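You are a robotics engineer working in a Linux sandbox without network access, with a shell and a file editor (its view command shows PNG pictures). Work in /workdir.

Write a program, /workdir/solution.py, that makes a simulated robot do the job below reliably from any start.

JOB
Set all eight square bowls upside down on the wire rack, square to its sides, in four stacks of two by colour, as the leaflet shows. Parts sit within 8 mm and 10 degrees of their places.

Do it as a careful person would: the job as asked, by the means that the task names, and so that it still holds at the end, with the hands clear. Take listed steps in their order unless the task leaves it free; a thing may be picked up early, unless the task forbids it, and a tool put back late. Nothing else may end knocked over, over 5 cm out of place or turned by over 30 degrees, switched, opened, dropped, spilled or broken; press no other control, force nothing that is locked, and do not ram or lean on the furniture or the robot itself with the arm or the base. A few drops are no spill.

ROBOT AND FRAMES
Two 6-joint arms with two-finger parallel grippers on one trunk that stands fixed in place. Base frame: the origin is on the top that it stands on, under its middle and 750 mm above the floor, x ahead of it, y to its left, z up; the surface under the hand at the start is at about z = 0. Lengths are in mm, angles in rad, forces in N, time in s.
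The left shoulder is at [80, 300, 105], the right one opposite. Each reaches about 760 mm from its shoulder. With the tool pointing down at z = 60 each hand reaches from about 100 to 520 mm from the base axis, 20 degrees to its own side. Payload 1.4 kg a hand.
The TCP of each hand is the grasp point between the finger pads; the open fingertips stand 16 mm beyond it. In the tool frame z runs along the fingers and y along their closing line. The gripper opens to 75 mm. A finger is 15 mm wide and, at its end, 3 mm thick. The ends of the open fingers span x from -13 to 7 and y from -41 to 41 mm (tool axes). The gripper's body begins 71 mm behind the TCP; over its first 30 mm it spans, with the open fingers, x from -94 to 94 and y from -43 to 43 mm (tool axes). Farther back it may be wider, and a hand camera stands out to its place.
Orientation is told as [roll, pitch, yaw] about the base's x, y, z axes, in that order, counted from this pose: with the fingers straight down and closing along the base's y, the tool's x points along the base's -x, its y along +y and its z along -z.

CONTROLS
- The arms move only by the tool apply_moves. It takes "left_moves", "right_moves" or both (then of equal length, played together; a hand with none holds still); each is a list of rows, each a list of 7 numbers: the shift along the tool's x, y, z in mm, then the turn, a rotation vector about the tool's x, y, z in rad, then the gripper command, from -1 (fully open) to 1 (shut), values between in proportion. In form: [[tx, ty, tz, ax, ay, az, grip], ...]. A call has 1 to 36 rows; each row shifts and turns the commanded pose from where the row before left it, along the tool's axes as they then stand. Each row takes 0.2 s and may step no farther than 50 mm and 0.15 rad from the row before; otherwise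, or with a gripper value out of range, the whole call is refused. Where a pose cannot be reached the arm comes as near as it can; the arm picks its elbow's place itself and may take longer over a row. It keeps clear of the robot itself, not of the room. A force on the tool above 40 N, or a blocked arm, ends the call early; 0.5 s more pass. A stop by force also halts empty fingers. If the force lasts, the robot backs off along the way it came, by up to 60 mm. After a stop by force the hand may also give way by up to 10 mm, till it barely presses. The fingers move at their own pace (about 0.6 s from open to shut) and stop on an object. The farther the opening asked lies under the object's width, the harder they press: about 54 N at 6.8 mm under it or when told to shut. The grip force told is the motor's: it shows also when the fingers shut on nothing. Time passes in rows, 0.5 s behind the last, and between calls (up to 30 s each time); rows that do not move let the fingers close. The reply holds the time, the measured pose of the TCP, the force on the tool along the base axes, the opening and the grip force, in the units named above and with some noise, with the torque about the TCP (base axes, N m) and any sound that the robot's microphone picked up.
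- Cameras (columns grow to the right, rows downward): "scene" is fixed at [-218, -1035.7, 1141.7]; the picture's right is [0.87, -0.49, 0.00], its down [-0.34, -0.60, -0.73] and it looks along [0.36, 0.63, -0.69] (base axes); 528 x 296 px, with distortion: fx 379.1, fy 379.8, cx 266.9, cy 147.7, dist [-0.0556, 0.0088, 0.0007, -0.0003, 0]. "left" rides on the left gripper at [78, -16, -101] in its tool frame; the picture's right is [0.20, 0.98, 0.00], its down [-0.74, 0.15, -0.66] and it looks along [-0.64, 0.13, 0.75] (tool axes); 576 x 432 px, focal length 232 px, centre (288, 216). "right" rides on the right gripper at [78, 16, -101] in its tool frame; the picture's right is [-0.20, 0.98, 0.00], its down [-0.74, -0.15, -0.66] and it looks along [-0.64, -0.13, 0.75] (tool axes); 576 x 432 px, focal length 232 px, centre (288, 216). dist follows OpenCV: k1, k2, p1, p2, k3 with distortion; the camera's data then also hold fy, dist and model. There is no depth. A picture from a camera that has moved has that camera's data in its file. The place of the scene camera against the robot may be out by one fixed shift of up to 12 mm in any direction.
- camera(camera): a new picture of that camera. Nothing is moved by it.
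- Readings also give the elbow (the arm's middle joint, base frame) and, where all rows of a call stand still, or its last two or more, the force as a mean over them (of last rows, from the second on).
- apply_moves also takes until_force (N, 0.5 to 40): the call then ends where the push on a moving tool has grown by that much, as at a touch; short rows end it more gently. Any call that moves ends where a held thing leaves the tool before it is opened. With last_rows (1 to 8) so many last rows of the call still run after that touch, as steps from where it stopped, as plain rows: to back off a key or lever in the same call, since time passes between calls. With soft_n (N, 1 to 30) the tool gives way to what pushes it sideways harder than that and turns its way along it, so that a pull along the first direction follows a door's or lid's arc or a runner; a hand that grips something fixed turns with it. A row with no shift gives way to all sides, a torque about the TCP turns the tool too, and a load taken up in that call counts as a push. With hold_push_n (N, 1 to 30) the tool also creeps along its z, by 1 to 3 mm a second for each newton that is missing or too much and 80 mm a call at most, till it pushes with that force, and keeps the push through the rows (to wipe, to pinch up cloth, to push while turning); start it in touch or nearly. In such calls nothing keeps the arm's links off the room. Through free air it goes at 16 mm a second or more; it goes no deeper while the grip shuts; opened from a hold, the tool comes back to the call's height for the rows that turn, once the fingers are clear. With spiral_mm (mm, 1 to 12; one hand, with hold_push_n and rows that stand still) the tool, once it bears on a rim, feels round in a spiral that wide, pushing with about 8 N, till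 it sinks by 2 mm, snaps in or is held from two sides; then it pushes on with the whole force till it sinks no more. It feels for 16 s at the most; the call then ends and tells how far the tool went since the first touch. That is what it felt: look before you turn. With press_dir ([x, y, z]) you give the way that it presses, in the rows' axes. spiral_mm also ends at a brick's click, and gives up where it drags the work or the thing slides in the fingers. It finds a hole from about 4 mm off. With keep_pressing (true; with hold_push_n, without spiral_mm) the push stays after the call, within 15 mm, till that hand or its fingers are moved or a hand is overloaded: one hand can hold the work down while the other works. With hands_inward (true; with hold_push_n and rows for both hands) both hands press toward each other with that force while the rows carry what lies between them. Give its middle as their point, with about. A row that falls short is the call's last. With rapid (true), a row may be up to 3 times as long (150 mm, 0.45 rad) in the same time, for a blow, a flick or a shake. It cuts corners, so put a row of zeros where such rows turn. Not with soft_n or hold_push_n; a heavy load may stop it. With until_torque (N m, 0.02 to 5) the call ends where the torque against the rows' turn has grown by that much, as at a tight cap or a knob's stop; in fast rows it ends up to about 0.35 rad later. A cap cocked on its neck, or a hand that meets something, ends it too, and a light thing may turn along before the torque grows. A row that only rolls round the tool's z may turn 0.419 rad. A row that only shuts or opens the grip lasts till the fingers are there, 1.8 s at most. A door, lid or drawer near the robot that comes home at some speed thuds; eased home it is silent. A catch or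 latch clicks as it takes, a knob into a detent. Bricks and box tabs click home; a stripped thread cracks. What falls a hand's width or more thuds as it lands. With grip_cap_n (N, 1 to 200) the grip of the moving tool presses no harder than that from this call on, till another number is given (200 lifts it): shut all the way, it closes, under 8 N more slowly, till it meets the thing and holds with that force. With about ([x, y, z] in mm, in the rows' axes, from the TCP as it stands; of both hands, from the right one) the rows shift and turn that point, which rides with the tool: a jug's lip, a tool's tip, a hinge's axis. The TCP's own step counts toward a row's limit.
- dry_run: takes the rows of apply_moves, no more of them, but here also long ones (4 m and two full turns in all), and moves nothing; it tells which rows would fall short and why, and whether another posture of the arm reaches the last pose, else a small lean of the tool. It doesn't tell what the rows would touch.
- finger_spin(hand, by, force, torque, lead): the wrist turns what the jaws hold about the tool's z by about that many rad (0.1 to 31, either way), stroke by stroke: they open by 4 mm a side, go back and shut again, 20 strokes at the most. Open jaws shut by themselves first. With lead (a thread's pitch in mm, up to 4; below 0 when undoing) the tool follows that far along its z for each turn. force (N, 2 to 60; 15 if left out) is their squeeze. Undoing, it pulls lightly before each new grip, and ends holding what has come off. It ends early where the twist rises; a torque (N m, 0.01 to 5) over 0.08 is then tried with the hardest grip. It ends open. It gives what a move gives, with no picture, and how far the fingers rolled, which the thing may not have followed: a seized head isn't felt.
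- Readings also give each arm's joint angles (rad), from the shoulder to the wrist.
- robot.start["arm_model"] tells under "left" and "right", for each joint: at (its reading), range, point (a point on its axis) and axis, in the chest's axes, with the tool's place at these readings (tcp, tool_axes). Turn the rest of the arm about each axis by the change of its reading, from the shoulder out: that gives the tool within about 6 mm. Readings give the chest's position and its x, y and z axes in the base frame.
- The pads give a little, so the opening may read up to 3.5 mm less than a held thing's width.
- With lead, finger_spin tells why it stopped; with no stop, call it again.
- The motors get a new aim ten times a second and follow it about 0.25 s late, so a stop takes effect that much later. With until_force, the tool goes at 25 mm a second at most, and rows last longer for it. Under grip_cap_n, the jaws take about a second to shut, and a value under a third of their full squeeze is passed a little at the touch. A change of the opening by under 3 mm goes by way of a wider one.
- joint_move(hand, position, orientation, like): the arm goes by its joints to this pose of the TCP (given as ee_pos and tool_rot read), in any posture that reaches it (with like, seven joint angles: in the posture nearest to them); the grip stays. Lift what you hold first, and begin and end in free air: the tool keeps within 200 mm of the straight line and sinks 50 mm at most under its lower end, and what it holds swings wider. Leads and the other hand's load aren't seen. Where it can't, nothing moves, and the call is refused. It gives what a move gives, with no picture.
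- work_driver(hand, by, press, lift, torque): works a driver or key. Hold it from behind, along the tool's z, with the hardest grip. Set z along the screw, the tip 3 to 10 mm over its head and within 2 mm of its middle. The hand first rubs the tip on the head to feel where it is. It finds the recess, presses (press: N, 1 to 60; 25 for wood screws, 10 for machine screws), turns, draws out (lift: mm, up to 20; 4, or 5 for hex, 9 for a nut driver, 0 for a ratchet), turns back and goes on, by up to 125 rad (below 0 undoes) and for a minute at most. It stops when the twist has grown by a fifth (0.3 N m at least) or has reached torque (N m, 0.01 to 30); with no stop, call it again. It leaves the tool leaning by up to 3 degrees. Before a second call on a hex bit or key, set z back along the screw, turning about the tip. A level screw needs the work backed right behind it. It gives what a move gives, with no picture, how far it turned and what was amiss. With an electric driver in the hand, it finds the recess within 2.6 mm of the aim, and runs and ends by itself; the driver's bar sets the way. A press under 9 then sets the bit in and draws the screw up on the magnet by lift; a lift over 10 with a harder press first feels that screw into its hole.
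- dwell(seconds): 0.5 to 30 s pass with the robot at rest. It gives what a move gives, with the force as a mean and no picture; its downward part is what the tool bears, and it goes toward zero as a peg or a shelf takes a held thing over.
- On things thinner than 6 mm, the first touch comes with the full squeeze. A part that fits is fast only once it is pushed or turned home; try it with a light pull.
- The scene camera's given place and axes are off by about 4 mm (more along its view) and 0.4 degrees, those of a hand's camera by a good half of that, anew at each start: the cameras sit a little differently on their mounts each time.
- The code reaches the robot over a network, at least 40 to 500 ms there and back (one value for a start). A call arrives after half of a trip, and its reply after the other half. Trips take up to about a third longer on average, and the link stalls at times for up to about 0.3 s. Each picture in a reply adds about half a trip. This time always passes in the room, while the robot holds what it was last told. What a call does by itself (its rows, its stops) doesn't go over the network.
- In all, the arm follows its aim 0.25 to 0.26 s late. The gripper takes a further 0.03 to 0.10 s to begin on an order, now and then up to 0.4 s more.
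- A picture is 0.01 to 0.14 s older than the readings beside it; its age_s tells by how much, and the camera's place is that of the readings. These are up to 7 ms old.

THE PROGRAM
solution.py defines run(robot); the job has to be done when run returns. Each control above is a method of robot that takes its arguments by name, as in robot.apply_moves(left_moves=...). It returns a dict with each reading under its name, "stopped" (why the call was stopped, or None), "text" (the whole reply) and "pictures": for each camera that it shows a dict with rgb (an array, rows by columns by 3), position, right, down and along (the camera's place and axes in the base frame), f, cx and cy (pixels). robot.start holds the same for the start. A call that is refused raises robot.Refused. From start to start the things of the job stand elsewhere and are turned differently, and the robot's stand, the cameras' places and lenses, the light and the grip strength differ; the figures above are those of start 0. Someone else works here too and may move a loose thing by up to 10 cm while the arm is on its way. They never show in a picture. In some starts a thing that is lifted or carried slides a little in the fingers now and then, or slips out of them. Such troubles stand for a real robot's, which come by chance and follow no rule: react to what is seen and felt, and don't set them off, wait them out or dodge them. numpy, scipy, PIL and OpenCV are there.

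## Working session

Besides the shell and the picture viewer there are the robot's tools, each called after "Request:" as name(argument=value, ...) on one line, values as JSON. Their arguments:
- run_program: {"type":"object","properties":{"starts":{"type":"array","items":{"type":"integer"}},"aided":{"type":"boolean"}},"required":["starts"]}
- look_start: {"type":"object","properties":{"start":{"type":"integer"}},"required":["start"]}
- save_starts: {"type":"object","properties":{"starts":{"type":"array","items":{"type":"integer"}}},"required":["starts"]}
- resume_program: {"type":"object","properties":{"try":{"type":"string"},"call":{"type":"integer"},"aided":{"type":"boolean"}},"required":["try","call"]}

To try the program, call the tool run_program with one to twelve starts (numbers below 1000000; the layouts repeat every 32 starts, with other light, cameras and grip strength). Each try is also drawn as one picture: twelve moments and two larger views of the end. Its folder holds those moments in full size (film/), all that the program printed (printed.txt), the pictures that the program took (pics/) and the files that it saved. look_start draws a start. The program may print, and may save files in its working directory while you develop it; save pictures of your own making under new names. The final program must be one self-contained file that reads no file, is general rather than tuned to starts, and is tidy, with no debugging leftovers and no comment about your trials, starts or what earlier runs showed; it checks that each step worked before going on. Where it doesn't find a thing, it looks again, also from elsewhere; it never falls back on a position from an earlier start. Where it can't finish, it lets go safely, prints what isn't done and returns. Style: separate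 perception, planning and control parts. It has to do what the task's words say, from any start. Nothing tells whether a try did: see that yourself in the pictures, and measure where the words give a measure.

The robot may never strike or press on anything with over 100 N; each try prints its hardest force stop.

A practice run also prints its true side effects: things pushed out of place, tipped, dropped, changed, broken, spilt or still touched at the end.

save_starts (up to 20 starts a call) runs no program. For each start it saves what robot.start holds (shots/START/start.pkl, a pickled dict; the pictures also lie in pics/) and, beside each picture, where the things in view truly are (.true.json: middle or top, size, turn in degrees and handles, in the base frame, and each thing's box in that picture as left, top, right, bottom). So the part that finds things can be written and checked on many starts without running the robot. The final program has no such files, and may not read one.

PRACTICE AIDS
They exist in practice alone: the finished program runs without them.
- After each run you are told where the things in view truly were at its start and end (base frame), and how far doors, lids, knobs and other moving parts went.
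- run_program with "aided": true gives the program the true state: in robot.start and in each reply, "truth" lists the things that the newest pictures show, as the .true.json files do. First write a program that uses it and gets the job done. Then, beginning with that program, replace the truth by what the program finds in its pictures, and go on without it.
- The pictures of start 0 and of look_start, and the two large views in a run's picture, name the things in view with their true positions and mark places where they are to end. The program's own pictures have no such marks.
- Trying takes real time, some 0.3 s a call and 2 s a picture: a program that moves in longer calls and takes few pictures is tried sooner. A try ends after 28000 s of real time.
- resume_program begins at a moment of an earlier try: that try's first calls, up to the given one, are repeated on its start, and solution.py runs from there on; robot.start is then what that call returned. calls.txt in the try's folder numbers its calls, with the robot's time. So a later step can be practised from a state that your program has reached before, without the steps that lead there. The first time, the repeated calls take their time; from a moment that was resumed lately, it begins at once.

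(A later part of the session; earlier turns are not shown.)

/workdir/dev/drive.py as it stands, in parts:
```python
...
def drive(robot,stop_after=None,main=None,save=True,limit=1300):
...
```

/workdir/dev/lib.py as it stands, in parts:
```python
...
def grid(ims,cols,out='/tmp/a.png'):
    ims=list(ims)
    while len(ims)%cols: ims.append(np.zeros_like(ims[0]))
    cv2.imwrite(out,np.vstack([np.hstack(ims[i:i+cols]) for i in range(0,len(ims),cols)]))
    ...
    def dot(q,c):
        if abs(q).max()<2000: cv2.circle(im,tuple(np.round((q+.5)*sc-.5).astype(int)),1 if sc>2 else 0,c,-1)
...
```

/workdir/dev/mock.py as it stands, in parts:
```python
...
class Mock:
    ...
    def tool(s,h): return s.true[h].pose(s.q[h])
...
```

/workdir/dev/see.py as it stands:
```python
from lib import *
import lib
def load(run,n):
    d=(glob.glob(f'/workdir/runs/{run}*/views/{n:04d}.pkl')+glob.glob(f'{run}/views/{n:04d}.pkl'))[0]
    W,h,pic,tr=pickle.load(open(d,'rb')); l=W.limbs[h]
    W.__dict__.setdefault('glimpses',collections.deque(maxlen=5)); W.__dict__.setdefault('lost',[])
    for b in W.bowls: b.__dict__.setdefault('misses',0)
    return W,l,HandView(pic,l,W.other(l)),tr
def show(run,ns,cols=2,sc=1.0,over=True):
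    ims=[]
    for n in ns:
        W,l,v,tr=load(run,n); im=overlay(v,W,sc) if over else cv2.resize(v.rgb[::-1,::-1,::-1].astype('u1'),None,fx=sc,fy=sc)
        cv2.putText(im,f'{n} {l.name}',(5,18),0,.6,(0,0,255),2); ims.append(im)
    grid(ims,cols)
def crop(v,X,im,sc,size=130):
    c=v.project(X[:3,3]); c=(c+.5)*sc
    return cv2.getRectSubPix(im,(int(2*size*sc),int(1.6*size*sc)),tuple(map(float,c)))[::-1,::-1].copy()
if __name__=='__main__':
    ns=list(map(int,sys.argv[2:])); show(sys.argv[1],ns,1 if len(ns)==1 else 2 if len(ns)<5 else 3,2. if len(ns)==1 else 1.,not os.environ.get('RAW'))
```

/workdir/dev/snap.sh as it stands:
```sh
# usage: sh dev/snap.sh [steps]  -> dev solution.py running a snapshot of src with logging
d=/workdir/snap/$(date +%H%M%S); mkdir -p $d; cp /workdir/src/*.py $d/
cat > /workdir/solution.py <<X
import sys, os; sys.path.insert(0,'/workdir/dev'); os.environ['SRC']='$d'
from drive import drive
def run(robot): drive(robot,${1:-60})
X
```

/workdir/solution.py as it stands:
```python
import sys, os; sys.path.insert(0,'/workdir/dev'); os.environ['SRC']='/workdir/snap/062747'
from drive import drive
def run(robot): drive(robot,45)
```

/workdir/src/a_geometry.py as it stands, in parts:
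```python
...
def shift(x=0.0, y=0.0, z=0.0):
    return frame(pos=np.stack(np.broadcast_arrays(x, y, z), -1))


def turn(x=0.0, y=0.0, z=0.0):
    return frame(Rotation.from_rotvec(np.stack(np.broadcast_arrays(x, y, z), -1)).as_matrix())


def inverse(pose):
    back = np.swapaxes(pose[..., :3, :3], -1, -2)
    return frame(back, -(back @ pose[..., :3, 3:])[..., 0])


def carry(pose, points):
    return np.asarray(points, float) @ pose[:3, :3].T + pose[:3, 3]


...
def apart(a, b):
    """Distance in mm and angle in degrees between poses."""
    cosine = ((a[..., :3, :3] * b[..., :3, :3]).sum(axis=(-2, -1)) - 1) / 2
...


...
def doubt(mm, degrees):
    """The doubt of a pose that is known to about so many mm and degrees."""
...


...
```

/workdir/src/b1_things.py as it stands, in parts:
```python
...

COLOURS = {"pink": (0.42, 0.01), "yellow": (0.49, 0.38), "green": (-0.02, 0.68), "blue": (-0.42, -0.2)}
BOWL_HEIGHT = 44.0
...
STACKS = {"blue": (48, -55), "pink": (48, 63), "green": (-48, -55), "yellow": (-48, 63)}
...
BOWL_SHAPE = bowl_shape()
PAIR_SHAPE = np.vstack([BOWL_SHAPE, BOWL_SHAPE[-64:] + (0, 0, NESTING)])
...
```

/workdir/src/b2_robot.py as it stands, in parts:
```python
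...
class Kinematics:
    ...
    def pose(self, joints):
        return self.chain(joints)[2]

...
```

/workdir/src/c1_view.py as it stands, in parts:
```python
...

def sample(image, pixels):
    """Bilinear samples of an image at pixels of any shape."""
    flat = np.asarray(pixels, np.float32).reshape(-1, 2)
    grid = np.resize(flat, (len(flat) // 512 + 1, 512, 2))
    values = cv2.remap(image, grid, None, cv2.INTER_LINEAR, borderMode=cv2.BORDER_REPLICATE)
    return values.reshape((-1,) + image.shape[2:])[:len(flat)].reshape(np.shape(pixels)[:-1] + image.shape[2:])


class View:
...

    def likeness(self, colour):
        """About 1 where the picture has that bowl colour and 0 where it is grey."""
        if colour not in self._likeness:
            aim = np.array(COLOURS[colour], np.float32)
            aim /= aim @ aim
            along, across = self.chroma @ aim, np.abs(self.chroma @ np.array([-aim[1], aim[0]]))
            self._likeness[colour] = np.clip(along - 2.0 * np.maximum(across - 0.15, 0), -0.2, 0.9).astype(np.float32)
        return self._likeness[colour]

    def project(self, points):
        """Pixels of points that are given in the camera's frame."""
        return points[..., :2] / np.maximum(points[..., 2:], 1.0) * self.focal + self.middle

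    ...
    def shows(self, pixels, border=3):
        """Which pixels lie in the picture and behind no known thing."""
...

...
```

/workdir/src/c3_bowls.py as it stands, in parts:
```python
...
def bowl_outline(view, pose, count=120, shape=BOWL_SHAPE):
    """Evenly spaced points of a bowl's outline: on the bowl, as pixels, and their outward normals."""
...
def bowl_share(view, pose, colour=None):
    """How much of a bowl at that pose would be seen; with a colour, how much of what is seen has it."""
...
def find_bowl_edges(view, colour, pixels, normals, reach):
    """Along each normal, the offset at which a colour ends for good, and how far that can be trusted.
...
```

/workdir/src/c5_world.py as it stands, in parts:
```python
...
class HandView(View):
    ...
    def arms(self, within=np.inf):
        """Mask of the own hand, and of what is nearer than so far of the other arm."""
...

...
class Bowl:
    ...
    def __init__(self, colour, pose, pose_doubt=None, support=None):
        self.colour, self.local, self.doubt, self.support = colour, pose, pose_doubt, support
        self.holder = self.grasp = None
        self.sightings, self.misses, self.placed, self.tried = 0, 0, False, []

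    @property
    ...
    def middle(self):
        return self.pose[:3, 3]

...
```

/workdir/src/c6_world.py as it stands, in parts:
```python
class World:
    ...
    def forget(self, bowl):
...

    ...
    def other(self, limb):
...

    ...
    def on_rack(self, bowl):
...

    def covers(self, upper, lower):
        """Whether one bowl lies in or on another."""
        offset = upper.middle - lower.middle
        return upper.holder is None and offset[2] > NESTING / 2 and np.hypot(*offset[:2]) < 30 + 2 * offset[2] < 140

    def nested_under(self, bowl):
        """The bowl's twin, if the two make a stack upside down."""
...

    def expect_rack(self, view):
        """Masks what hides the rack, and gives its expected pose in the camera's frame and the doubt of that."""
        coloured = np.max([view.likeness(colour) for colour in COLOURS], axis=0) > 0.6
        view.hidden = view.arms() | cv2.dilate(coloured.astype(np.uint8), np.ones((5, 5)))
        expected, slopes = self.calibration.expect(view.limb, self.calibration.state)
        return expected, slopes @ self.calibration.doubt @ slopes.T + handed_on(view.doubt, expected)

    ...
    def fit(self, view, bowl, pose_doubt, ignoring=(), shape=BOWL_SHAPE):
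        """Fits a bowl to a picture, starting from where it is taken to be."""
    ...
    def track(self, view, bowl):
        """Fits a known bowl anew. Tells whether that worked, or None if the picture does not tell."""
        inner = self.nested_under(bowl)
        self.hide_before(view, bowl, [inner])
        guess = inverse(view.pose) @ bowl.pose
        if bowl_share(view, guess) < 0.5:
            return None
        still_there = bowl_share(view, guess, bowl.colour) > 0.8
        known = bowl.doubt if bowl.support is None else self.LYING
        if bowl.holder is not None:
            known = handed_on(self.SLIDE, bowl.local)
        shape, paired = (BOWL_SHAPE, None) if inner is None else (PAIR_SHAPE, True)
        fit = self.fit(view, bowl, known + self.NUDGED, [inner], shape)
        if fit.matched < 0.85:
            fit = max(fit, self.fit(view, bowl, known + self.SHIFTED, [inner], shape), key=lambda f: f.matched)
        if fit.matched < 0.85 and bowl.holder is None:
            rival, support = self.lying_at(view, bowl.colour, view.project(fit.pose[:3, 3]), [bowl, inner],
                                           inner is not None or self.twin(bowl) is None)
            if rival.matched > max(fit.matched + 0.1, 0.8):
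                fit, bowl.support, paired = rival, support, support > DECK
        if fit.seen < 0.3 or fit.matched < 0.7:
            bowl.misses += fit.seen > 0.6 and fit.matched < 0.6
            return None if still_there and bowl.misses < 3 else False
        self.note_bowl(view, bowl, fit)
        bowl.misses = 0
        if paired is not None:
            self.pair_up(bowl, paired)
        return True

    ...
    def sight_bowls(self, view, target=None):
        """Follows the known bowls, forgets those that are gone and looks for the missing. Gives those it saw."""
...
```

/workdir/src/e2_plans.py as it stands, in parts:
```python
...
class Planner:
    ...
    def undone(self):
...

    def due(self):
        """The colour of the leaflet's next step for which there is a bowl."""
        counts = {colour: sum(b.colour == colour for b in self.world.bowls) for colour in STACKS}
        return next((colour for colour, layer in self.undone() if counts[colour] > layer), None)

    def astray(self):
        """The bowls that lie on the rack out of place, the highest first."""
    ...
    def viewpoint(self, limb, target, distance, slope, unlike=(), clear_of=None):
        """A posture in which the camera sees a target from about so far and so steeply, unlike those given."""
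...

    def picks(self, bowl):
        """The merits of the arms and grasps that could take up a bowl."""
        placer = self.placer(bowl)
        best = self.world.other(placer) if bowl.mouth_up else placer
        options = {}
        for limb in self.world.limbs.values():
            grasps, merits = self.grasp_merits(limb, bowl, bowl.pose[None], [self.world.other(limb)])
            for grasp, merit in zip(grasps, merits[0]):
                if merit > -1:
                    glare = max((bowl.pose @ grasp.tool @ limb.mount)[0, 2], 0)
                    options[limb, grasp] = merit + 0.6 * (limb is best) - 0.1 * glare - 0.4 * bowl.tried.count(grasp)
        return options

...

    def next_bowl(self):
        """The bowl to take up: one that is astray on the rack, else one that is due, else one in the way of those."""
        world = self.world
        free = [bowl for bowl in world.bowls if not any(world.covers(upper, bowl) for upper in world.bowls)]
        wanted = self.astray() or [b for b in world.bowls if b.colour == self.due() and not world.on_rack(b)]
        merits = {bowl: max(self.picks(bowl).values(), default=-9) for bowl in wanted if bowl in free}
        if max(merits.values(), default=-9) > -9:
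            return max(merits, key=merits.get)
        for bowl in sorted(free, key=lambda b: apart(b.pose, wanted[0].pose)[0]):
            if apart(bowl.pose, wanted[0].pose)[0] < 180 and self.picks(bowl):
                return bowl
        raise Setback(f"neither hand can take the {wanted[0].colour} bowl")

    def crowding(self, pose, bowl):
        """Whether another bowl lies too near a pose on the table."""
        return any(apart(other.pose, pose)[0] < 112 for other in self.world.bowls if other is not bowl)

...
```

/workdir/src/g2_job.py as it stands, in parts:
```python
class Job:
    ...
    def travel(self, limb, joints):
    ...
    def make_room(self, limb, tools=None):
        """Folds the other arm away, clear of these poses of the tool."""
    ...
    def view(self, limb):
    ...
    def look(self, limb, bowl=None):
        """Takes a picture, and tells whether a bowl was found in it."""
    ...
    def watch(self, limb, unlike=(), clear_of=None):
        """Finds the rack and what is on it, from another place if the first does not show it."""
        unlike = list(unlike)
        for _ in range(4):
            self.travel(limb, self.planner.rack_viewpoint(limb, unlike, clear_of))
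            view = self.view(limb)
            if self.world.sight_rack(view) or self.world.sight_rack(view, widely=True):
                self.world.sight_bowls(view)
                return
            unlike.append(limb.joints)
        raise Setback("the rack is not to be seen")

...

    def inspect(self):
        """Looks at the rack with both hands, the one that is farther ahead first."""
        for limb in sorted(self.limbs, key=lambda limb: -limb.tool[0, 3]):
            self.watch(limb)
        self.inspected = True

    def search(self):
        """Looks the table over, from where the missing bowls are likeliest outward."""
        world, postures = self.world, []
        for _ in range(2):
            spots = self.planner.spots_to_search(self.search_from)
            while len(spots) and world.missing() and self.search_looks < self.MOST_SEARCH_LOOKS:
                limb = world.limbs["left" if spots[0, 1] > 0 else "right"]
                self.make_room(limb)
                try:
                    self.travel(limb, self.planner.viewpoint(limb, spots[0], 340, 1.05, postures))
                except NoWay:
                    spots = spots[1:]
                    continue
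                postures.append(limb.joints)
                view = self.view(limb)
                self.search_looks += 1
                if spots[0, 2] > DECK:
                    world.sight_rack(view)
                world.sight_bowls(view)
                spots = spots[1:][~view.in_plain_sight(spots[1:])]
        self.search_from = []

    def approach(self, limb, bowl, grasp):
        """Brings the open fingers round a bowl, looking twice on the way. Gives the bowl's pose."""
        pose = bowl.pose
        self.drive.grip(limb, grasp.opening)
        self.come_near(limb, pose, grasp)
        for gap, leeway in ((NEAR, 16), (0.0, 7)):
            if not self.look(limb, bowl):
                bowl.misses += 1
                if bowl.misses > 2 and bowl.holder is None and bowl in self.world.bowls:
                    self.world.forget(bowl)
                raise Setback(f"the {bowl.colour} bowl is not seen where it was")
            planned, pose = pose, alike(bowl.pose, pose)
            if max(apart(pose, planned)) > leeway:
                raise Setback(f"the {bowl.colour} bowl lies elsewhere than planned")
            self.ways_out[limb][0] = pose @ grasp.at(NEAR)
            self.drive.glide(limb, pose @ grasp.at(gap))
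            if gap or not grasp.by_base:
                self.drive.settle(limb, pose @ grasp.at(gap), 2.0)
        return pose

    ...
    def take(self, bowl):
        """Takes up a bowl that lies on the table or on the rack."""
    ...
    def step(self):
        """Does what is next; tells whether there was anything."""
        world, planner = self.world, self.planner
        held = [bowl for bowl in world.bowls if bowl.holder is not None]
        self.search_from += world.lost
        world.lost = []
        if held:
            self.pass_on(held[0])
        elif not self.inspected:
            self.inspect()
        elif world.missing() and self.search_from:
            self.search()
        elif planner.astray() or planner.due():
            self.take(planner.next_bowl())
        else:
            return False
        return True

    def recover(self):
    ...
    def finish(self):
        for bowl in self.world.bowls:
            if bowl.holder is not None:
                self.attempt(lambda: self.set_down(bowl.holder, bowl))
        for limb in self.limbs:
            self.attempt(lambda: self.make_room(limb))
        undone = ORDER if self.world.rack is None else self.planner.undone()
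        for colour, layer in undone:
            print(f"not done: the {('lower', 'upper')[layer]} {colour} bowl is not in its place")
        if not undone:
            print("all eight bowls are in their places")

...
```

View /tmp/a.png

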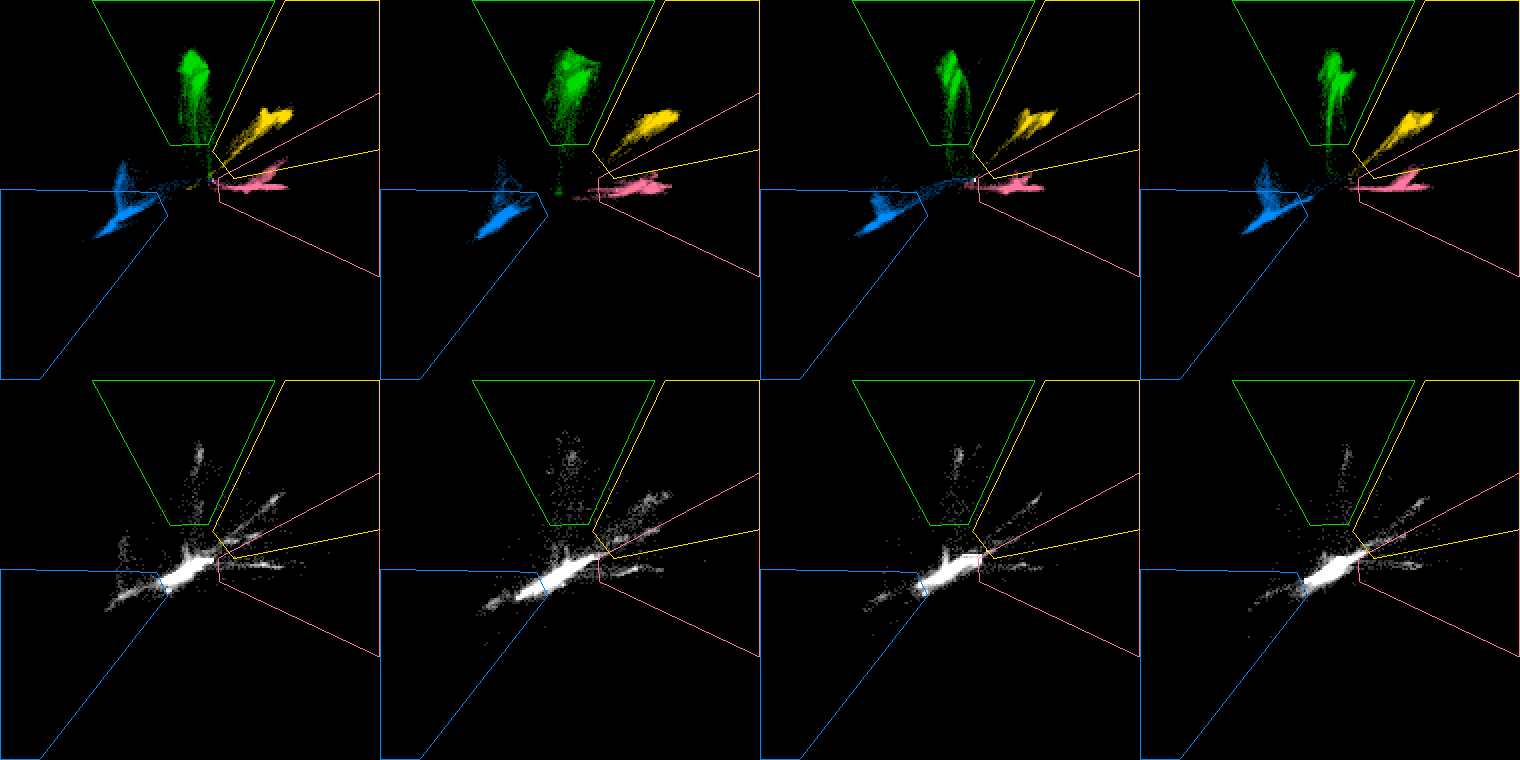

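```bash
cd /workdir; cat > dev/sub.py <<'X'
def sub(f,a,b):
    f='/workdir/'+f; s=open(f).read(); assert s.count(a)==1,(f,a,s.count(a)); open(f,'w').write(s.replace(a,b))
def between(f,a,b,new):
    f='/workdir/'+f; s=open(f).read(); i=s.index(a); j=s.index(b,i) if b else len(s); open(f,'w').write(s[:i]+new+s[j:])
X
cd dev; cat > trackeval.py <<'X'
from see import *
import lib
def ev(runs,step=3,top=330):
    res=[]
    for r in runs:
      for f in sorted(glob.glob(r+'/views/*.pkl'))[8::step]:
        n=int(f[-8:-4])
        if n>top: break
        W,l,v,tr=load(os.path.basename(r),n)
        rk=[t for t in tr or [] if 'rack' in t['name']]
        if W.rack is None or not rk: continue
        rack=shift(*rk[0]['centre'][:2])@turn(z=np.radians(rk[0]['yaw']+90))
        for b in W.bowls:
            X=inverse(v.pose)@b.pose
            if X[2,3]<60 or np.linalg.norm(X[:3,3])>480 or any(W.covers(u,b) for u in W.bowls) or b.holder: continue
            p=carry(inverse(W.rack),b.middle); ts=[carry(inverse(rack),t['centre']) for t in tr if 'square' in t['name']]
            if not ts or min(np.linalg.norm(t-p) for t in ts)>6: continue
            inner=W.nested_under(b); fit=W.fit(v,b,doubt(3,2),[inner],BOWL_SHAPE if inner is None else PAIR_SHAPE)
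            if fit.seen>.5: res.append((os.path.basename(r),n,b.colour,W.on_rack(b),fit.matched,fit.seen,bowl_share(v,fit.pose,b.colour)))
    return res
if __name__=='__main__':
    res=ev([r for r in sorted(glob.glob('/workdir/runs/'+sys.argv[1]+'*')) if os.path.isdir(r)],int(sys.argv[2]) if len(sys.argv)>2 else 3)
    for c in STACKS:
        for on in (0,1):
            m=np.array([x[4] for x in res if x[2]==c and x[3]==on]); print(c,on,len(m),np.percentile(m,[2,10,50]).round(2) if len(m) else '')
    print([(x[0][-6:],x[1],x[2],round(x[4],2)) for x in sorted(res,key=lambda x:x[4])[:14]])
X
python trackeval.py 021 2 > /tmp/before.txt; python - <<'X'
from sub import *
sub('src/b1_things.py','''COLOURS = {"pink": (0.42, 0.01), "yellow": (0.49, 0.38), "green": (-0.02, 0.68), "blue": (-0.42, -0.2)}''','''# The shades of each colour as chroma; blue turns teal in the light that a green bowl throws on it.
COLOURS = {"pink": [(0.42, 0.01)], "yellow": [(0.49, 0.38)], "green": [(-0.02, 0.68)],
           "blue": [(-0.45, -0.2), (-0.4, 0.04)]}''')
between('src/c1_view.py','''    def likeness(self, colour):''','''    def project(''','''    def likeness(self, colour):
        """About 1 where the picture has that bowl colour, and 0 where it is grey or has another."""
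        if not self._likeness:
            raw = np.array([np.max([resemblance(self.chroma, shade) for shade in shades], axis=0)
                            for shades in COLOURS.values()])
            self._likeness = dict(zip(COLOURS, np.clip(raw - 2 * (raw.max(axis=0) - raw), -0.2, 0.9)))
        return self._likeness[colour]

''')
sub('src/c1_view.py','''def sample(image, pixels):''','''def resemblance(chromas, shade):
    """How much of a shade chromas have, less what they stray from its hue."""
    aim = np.float32(shade) / np.float32(np.dot(shade, shade))
    along, across = chromas @ aim, np.abs(chromas @ np.array([-aim[1], aim[0]]))
    return along - 2.0 * np.maximum(across - 0.15, 0)


def sample(image, pixels):''')
X
python trackeval.py 021 2 > /tmp/after.txt; cat /tmp/before.txt /tmp/after.txt
```

```text
blue 0 9 [0.98 0.98 1.  ]
blue 1 45 [0.61 0.75 0.92]
pink 0 12 [0.98 0.98 1.  ]
pink 1 35 [0.79 0.87 0.96]
green 0 38 [0.62 0.97 1.  ]
green 1 29 [0.91 0.93 0.98]
yellow 0 32 [0.96 0.99 1.  ]
yellow 1 20 [0.87 0.91 0.99]
[('start3', 138, 'green', np.float64(0.44)), ('start4', 128, 'blue', np.float64(0.56)), ('start1', 274, 'blue', np.float64(0.62)), ('start3', 204, 'green', np.float64(0.68)), ('start5', 304, 'blue', np.float64(0.72)), ('start1', 172, 'blue', np.float64(0.72)), ('start3', 259, 'blue', np.float64(0.75)), ('start5', 162, 'blue', np.float64(0.75)), ('start1', 172, 'pink', np.float64(0.78)), ('start3', 218, 'blue', np.float64(0.78)), ('start4', 265, 'blue', np.float64(0.78)), ('start1', 108, 'pink', np.float64(0.79)), ('start1', 304, 'pink', np.float64(0.82)), ('start1', 108, 'blue', np.float64(0.83))]
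blue 0 9 [0.98 0.98 1.  ]
blue 1 45 [0.68 0.81 0.94]
pink 0 12 [0.98 0.98 1.  ]
pink 1 35 [0.79 0.88 0.96]
green 0 38 [0.62 0.97 1.  ]
green 1 29 [0.91 0.92 0.98]
yellow 0 32 [0.96 0.99 1.  ]
yellow 1 20 [0.9  0.91 0.99]
[('start3', 138, 'green', np.float64(0.44)), ('start4', 128, 'blue', np.float64(0.57)), ('start3', 204, 'green', np.float64(0.68)), ('start3', 259, 'blue', np.float64(0.7)), ('start3', 218, 'blue', np.float64(0.72)), ('start5', 304, 'blue', np.float64(0.75)), ('start1', 172, 'pink', np.float64(0.78)), ('start1', 108, 'pink', np.float64(0.79)), ('start1', 274, 'blue', np.float64(0.79)), ('start1', 304, 'pink', np.float64(0.82)), ('start5', 76, 'blue', np.float64(0.83)), ('start5', 71, 'blue', np.float64(0.84)), ('start1', 108, 'blue', np.float64(0.84)), ('start1', 172, 'blue', np.float64(0.85))]
```

```bash
cd /workdir/dev; cat > why.py <<'X'
from see import *
def why(run,n,colour,sc=2.2):
    W,l,v,tr=load(run,n); b=max([b for b in W.bowls if b.colour==colour and not any(W.covers(u,b) for u in W.bowls)],key=lambda b:(b.holder is not None)*(os.environ.get('HELD') is not None)*999-np.linalg.norm(v.own(b.middle))+300*W.on_rack(b)*(os.environ.get('TABLE') is None))
    inner=W.nested_under(b); sh=BOWL_SHAPE if inner is None else PAIR_SHAPE; fit=W.fit(v,b,doubt(3,2),[inner],sh)
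    im=cv2.resize((255*(v.rgb[...,::-1].clip(0,255)/255)**.8).astype('u1'),None,fx=sc,fy=sc,interpolation=cv2.INTER_CUBIC)
    lk=cv2.cvtColor(cv2.resize((v.likeness(colour).clip(0,1)*255).astype('u1'),None,fx=sc,fy=sc),cv2.COLOR_GRAY2BGR)
    _,px,nr=bowl_outline(v,fit.pose,shape=sh); g,t=find_bowl_edges(v,colour,px,nr,2); seen=v.shows(px+4*nr)&v.shows(px-4*nr)
    for p,gg,tt,s in zip(px,g,t,seen):
        for i in (im,lk): cv2.circle(i,tuple(np.round((p+.5)*sc-.5).astype(int)),1,(255,255,0) if not s else (0,255,0) if tt>.4 and abs(gg)<1.5 else (0,0,255),-1)
    size=232*62/fit.pose[2,3]; o=[cv2.resize(crop(v,fit.pose,i,sc,size),(380,304)) for i in (im,lk)]
    cv2.putText(o[0],f'{run[-6:]} {n} {fit.matched:.2f}',(5,18),0,.6,(0,0,255),2); return np.hstack(o)
if __name__=='__main__':
    grid([why(a.split(':')[0],int(a.split(':')[1]),a.split(':')[2]) for a in sys.argv[1:]],2)
X
python why.py 021_start4:128:blue 021_start3:259:blue 021_start3:218:blue 021_start5:304:blue 021_start1:172:pink 021_start1:108:pink
```

```text
(no output)
```

View /tmp/a.png

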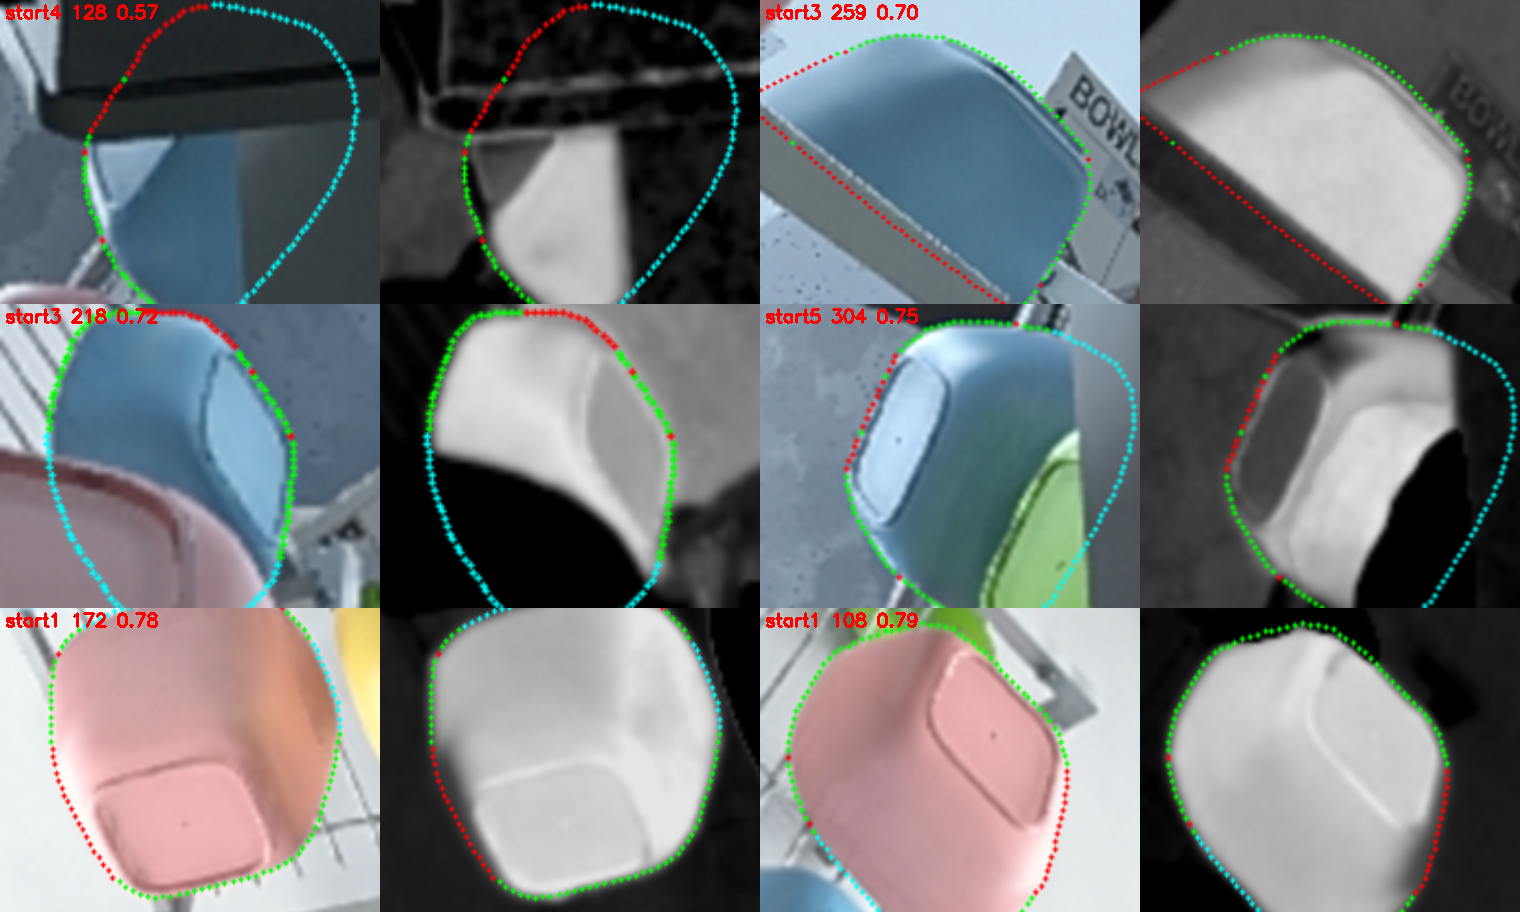

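```bash
cd /workdir/dev; python - <<'X'
from sub import *
sub('src/c1_view.py','''        """About 1 where the picture has that bowl colour, and 0 where it is grey or has another."""
''','''        """About 1 where the picture has that bowl colour (or "any"), and 0 where it is grey or has another."""
''')
sub('src/c1_view.py','''-0.2, 0.9)))
        return''','''-0.2, 0.9)), any=raw.max(axis=0))
        return''')
sub('src/c6_world.py','''        coloured = np.max([view.likeness(colour) for colour in COLOURS], axis=0) > 0.6
        view.hidden = view.arms() | cv2.dilate(coloured.astype(np.uint8), np.ones((5, 5)))''','''        view.hidden = view.arms() | cv2.dilate((view.likeness("any") > 0.6).astype(np.uint8), np.ones((5, 5)))''')
sub('src/c6_world.py','''        still_there = bowl_share(view, guess, bowl.colour) > 0.8
''','''        bare = bowl_share(view, guess, "any") < 0.6
''')
sub('src/c6_world.py','''            bowl.misses += fit.seen > 0.6 and fit.matched < 0.6
            return None if still_there and bowl.misses < 3 else False
''','''            return False if bare else None
''')
sub('src/c6_world.py','''    def covers(self, upper, lower):''','''    def uncovered(self):
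        return [bowl for bowl in self.bowls if not any(self.covers(upper, bowl) for upper in self.bowls)]

    def covers(self, upper, lower):''')
sub('src/c6_world.py','''            if bowl is not target and (bowl.holder or out_of_sight) or bowl not in self.bowls \\
                    or any(self.covers(upper, bowl) for upper in self.bowls):
''','''            if bowl is not target and (bowl.holder or out_of_sight) or bowl not in self.uncovered():
''')
sub('src/g2_job.py','''        """Finds the rack and what is on it, from another place if the first does not show it."""''','''        """Finds the rack, from another place if the first does not show it, and gives the bowls that were seen."""''')
sub('src/g2_job.py','''                self.world.sight_bowls(view)
                return
''','''                return self.world.sight_bowls(view)
''')
between('src/g2_job.py','''    def inspect(self):''','''    def search(self):''','''    def inspect(self):
        """Looks at the rack with each hand in turn until every stack has been seen; forgets bowls that never show."""
        world, seen, postures = self.world, [], []
        for limb in 3 * sorted(self.limbs, key=lambda limb: -limb.tool[0, 3]):
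            seen += self.watch(limb, unlike=postures * (len(postures) > 1))
            postures.append(limb.joints)
            unseen = [bowl for bowl in world.uncovered() if world.on_rack(bowl) and bowl not in seen]
            if len(postures) > 1 and not unseen:
                break
        for bowl in unseen:
            world.forget(bowl)
        self.inspected = not unseen

''')
between('src/e2_plans.py','''    def next_bowl(self):''','''    def crowding(''','''    def wanted(self):
        """The bowls to take up next: those that are astray on the rack, else those that are due."""
        return self.astray() or [b for b in self.usable(self.due()) if not self.world.on_rack(b)]

    def next_bowl(self):
        """The wanted bowl that is easiest to take, else one that is in its way; None if there is none."""
        world, wanted = self.world, self.wanted()
        merits = {bowl: max(self.picks(bowl).values(), default=-9) for bowl in wanted if bowl in world.uncovered()}
        if max(merits.values(), default=-9) > -9:
            return max(merits, key=merits.get)
        near = sorted((b for b in world.uncovered() if b not in wanted), key=lambda b: apart(b.pose, wanted[0].pose)[0])
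        for bowl in near:
            if (world.covers(bowl, wanted[0]) or self.picks(wanted[0], [bowl])) and self.picks(bowl):
                return bowl
        return None

''')
sub('src/e2_plans.py','''    def picks(self, bowl):
        """The merits of the arms and grasps that could take up a bowl."""''','''    def picks(self, bowl, ignoring=()):
        """The merits of the arms and grasps that could take up a bowl."""''')
sub('src/e2_plans.py','''bowl.pose[None], [self.world.other(limb)])''','''bowl.pose[None], [self.world.other(limb), *ignoring])''')
sub('src/e2_plans.py','''        counts = {colour: sum(b.colour == colour for b in self.world.bowls) for colour in STACKS}
        return next((colour for colour, layer in self.undone() if counts[colour] > layer), None)
''','''        return next((colour for colour, layer in self.undone() if len(self.usable(colour)) > layer), None)
''')
sub('src/e2_plans.py','''    def due(self):''','''    def usable(self, colour):
        return [bowl for bowl in self.world.bowls if bowl.colour == colour and not bowl.given_up]

    def due(self):''')
sub('src/c5_world.py','''        self.sightings, self.misses, self.placed, self.tried = 0, 0, False, []
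''','''        self.sightings, self.misses, self.tried = 0, 0, []
        self.placed = self.given_up = False
''')
sub('src/g2_job.py','''        elif planner.astray() or planner.due():
            self.take(planner.next_bowl())
        else:
            return False
        return True
''','''        elif all(bowl.given_up for bowl in planner.wanted()):
            return False
        elif bowl := planner.next_bowl():
            self.take(bowl)
        else:
            self.examine(next(bowl for bowl in planner.wanted() if not bowl.given_up))
        return True
''')
sub('src/g2_job.py','''    def approach(self, limb, bowl, grasp):''','''    def examine(self, bowl):
        """Looks again at a bowl that no hand can take, and gives it up if it stays so."""
        limb, postures, seen = self.world.limbs["left" if bowl.middle[1] > 0 else "right"], [], False
        self.make_room(limb)
        for _ in range(3):
            self.travel(limb, self.planner.viewpoint(limb, bowl.middle, 280, 0.9, postures))
            postures.append(limb.joints)
            seen |= self.look(limb, bowl)
            if bowl not in self.world.bowls or self.planner.picks(bowl):
                return
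        if seen:
            print(f"neither hand can take the {bowl.colour} bowl")
            bowl.given_up = True
        else:
            self.world.forget(bowl)

    def approach(self, limb, bowl, grasp):''')
sub('dev/see.py',"b.__dict__.setdefault('misses',0)","b.__dict__.setdefault('misses',0); b.__dict__.setdefault('given_up',False)")
sub('dev/drive.py',"'lower',","'lower','examine',")
X
(TR=1 SEED=1 python mock.py 0 > /tmp/m0.txt 2>&1 &  TR=1 SEED=2 python mock.py 3 > /tmp/m3.txt 2>&1; wait); cut -c1-250 /tmp/m0.txt | tail -25; cut -c1-250 /tmp/m3.txt | tail -25
```

```text
42 the blue bowl has slipped from the left hand
42 stopped (left hand): the held thing left
341 all eight bowls are in their places
== 0 [2.1 0.2] robot 527s calls 235 pics 106 cpu 79 least 6.1 ['drop', 'slide', 'slide', 'slide']
50 the blue bowl has slipped from the left hand
50 stopped (left hand): the held thing left
279 the green bowl has slipped from the right hand
279 stopped (right hand): the held thing left
343 the yellow bowl has slipped from the right hand
343 stopped (right hand): the held thing left
373 all eight bowls are in their places
== 3 [2.6 0.1] robot 572s calls 257 pics 116 cpu 76 least -2.8 ['drop', 'slide', 'slide', 'slide', 'slide', 'slide', 'drop', 'drop']
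```

```bash
cd /workdir; cp -r src old/src_v4; sh dev/snap.sh 70; cat solution.py
```

```text
import sys, os; sys.path.insert(0,'/workdir/dev'); os.environ['SRC']='/workdir/snap/082324'
from drive import drive
def run(robot): drive(robot,70)
```

Request:
run_program(starts=[1,3,4,6], aided=true)

```text
start 1: the program ran to its end; ended at 821 s after 432 calls; force stops 0; side effects: none; picture: runs/022_start1/film.png
truly, at the start (base frame, mm): square bowl middle [300.0, 286.0, 22.0], turned -91.0 degrees; square bowl middle [422.0, -405.0, 22.0], turned -124.0 degrees; square bowl middle [251.0, 435.0, 22.0], turned -176.0 degrees; square bowl middle [436.0, -238.0, 22.0], turned -84.0 degrees; square bowl middle [458.0, 320.0, 22.0], turned 138.0 degrees; square bowl middle [245.0, -230.0, 22.0], turned -72.0 degrees; square bowl middle [434.0, 460.0, 22.0], turned 0.0 degrees; square bowl middle [254.0, -420.0, 22.0], turned -35.0 degrees; bowl leaflet middle [616.0, -350.0, 133.0], turned -90.0 degrees; wire rack middle [383.0, 12.0, 86.0], turned -90.0 degrees
truly, at the end (base frame, mm): square bowl middle [335.0, 75.0, 181.0], turned -92.0 degrees; square bowl middle [335.0, 75.0, 171.0], turned 88.0 degrees; square bowl middle [432.0, 70.0, 181.0], turned 90.0 degrees; square bowl middle [432.0, 70.0, 171.0], turned -180.0 degrees; square bowl middle [334.0, -42.0, 171.0], turned 178.0 degrees; square bowl middle [334.0, -42.0, 181.0], turned 178.0 degrees; square bowl middle [431.0, -41.0, 171.0], turned -86.0 degrees; square bowl middle [431.0, -41.0, 181.0], turned 94.0 degrees; bowl leaflet middle [616.0, -350.0, 133.0], turned -90.0 degrees; wire rack middle [383.0, 12.0, 86.0], turned -90.0 degrees
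166 stopped in row 1 (left hand): the held thing left the tool; the commanded pose is now the measured one
245 the blue bowl sticks in the open fingers
250 the blue bowl sticks in the open fingers
400 the yellow bowl lies elsewhere than planned
432 all eight bowls are in their places

start 3: the program ran to its end; ended at 818 s after 459 calls; force stops 0; side effects: none; picture: runs/022_start3/film.png
truly, at the start (base frame, mm): square bowl middle [291.0, 226.0, 22.0], turned -66.0 degrees; square bowl middle [427.0, -412.0, 22.0], turned 176.0 degrees; square bowl middle [285.0, 358.0, 22.0], turned -97.0 degrees; square bowl middle [406.0, -285.0, 22.0], turned 98.0 degrees; square bowl middle [553.0, 216.0, 22.0], turned -128.0 degrees; square bowl middle [221.0, -328.0, 22.0], turned 37.0 degrees; square bowl middle [466.0, 503.0, 22.0], turned -1.0 degrees; square bowl middle [269.0, -539.0, 22.0], turned 37.0 degrees; wire rack middle [383.0, -38.0, 86.0], turned -90.0 degrees; bowl leaflet middle [616.0, -468.0, 133.0], turned -91.0 degrees
truly, at the end (base frame, mm): square bowl middle [331.0, 20.0, 181.0], turned 178.0 degrees; square bowl middle [331.0, 20.0, 171.0], turned 178.0 degrees; square bowl middle [427.0, 19.0, 181.0], turned 3.0 degrees; square bowl middle [427.0, 19.0, 171.0], turned 3.0 degrees; square bowl middle [330.0, -94.0, 171.0], turned 1.0 degrees; square bowl middle [330.0, -94.0, 181.0], turned 91.0 degrees; square bowl middle [429.0, -93.0, 171.0], turned -90.0 degrees; square bowl middle [429.0, -93.0, 181.0], turned -90.0 degrees; wire rack middle [379.0, -42.0, 86.0], turned -89.0 degrees; bowl leaflet middle [616.0, -468.0, 133.0], turned -91.0 degrees
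49 the blue bowl lies elsewhere than planned
68 the blue bowl has slipped from the right hand
68 stopped in row 3 (right hand): the held thing left the tool; the commanded pose is now the measured one
87 the blue bowl has slipped from the right hand
87 stopped in row 3 (right hand): the held thing left the tool; the commanded pose is now the measured one
143 the pink bowl has slipped from the left hand
143 stopped in row 16 (left hand): the held thing left the tool; the commanded pose is now the measured one
155 the pink bowl is not seen where it was
459 all eight bowls are in their places

start 4: the program ran to its end; ended at 920 s after 488 calls; force stops 0; side effects: none; picture: runs/022_start4/film.png
truly, at the start (base frame, mm): square bowl middle [255.0, 307.0, 22.0], turned 115.0 degrees; square bowl middle [395.0, -386.0, 22.0], turned -127.0 degrees; square bowl middle [222.0, 514.0, 22.0], turned -145.0 degrees; square bowl middle [427.0, -182.0, 22.0], turned -85.0 degrees; square bowl middle [498.0, 367.0, 22.0], turned -168.0 degrees; square bowl middle [294.0, -225.0, 22.0], turned 161.0 degrees; square bowl middle [469.0, 578.0, 22.0], turned -50.0 degrees; square bowl middle [231.0, -398.0, 22.0], turned 85.0 degrees; bowl leaflet middle [608.0, -346.0, 133.0], turned -85.0 degrees; wire rack middle [383.0, 62.0, 86.0], turned -90.0 degrees
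truly, at the end (base frame, mm): square bowl middle [355.0, 117.0, 181.0], turned 2.0 degrees; square bowl middle [354.0, 117.0, 171.0], turned -178.0 degrees; square bowl middle [450.0, 120.0, 181.0], turned 91.0 degrees; square bowl middle [450.0, 120.0, 171.0], turned -89.0 degrees; square bowl middle [355.0, 0.0, 171.0], turned 90.0 degrees; square bowl middle [355.0, 0.0, 181.0], turned -90.0 degrees; square bowl middle [453.0, 3.0, 171.0], turned -92.0 degrees; square bowl middle [453.0, 3.0, 181.0], turned -2.0 degrees; wire rack middle [404.0, 56.0, 86.0], turned -89.0 degrees; bowl leaflet middle [608.0, -346.0, 133.0], turned -85.0 degrees
112 the green bowl is not seen where it was
167 the green bowl is not seen where it was
356 what is on the rack has shifted
359 the green bowl has slipped from the right hand
359 stopped in row 13 (right hand): the held thing left the tool; the commanded pose is now the measured one
413 what is on the rack has shifted
488 all eight bowls are in their places

start 6: the program ran to its end; ended at 1154 s after 686 calls; force stops 0; side effects: none; picture: runs/022_start6/film.png
truly, at the start (base frame, mm): square bowl middle [276.0, 212.0, 22.0], turned -72.0 degrees; square bowl middle [433.0, -455.0, 22.0], turned -70.0 degrees; square bowl middle [261.0, 415.0, 22.0], turned -10.0 degrees; square bowl middle [374.0, -318.0, 22.0], turned 17.0 degrees; square bowl middle [479.0, 248.0, 22.0], turned -78.0 degrees; square bowl middle [172.0, -186.0, 22.0], turned -42.0 degrees; square bowl middle [466.0, 430.0, 22.0], turned 179.0 degrees; square bowl middle [291.0, -480.0, 22.0], turned 1.0 degrees; bowl leaflet middle [618.0, -416.0, 133.0], turned -90.0 degrees; wire rack middle [383.0, -38.0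, 86.0], turned -90.0 degrees
truly, at the end (base frame, mm): square bowl middle [276.0, 212.0, 22.0], turned -72.0 degrees; square bowl middle [335.0, 22.0, 171.0], turned -1.0 degrees; square bowl middle [433.0, 21.0, 171.0], turned -91.0 degrees; square bowl middle [270.0, -50.0, 22.0], turned 46.0 degrees; square bowl middle [334.0, -92.0, 171.0], turned 180.0 degrees; square bowl middle [172.0, -186.0, 22.0], turned -42.0 degrees; square bowl middle [433.0, -91.0, 171.0], turned -91.0 degrees; square bowl middle [481.0, -304.0, 22.0], turned 62.0 degrees; wire rack middle [384.0, -37.0, 86.0], turned -90.0 degrees; bowl leaflet middle [619.0, -416.0, 133.0], turned -90.0 degrees
75 the blue bowl has slipped from the right hand
75 stopped in row 2 (right hand): the held thing left the tool; the commanded pose is now the measured one
112 the blue bowl has slipped from the right hand
112 stopped in row 2 (right hand): the held thing left the tool; the commanded pose is now the measured one
166 the blue bowl has slipped from the right hand
166 stopped in row 2 (right hand): the held thing left the tool; the commanded pose is now the measured one
259 the pink bowl has slipped from the left hand
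259 stopped in row 2 (left hand): the held thing left the tool; the commanded pose is now the measured one
260 a move was refused: it found no way there; nothing moved
295 the pink bowl is not seen where it was
350 the pink bowl is not seen where it was
380 the green bowl has slipped from the right hand
380 stopped in row 1 (right hand): the held thing left the tool; the commanded pose is now the measured one
538 the blue bowl is not seen where it was
551 stopped in row 1 (right hand): the held thing left the tool; the commanded pose is now the measured one
562 the blue bowl is not seen where it was
570 the blue bowl is not seen where it was
580 the blue bowl is not seen where it was
631 the blue bowl has slipped from the right hand
631 stopped in row 11 (right hand): the held thing left the tool; the commanded pose is now the measured one
673 the blue bowl has slipped from the right hand
673 stopped in row 16 (right hand): the held thing left the tool; the commanded pose is now the measured one
686 not done: the upper blue bowl is not in its place
686 not done: the upper pink bowl is not in its place
686 not done: the upper green bowl is not in its place
686 not done: the upper yellow bowl is not in its place
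```

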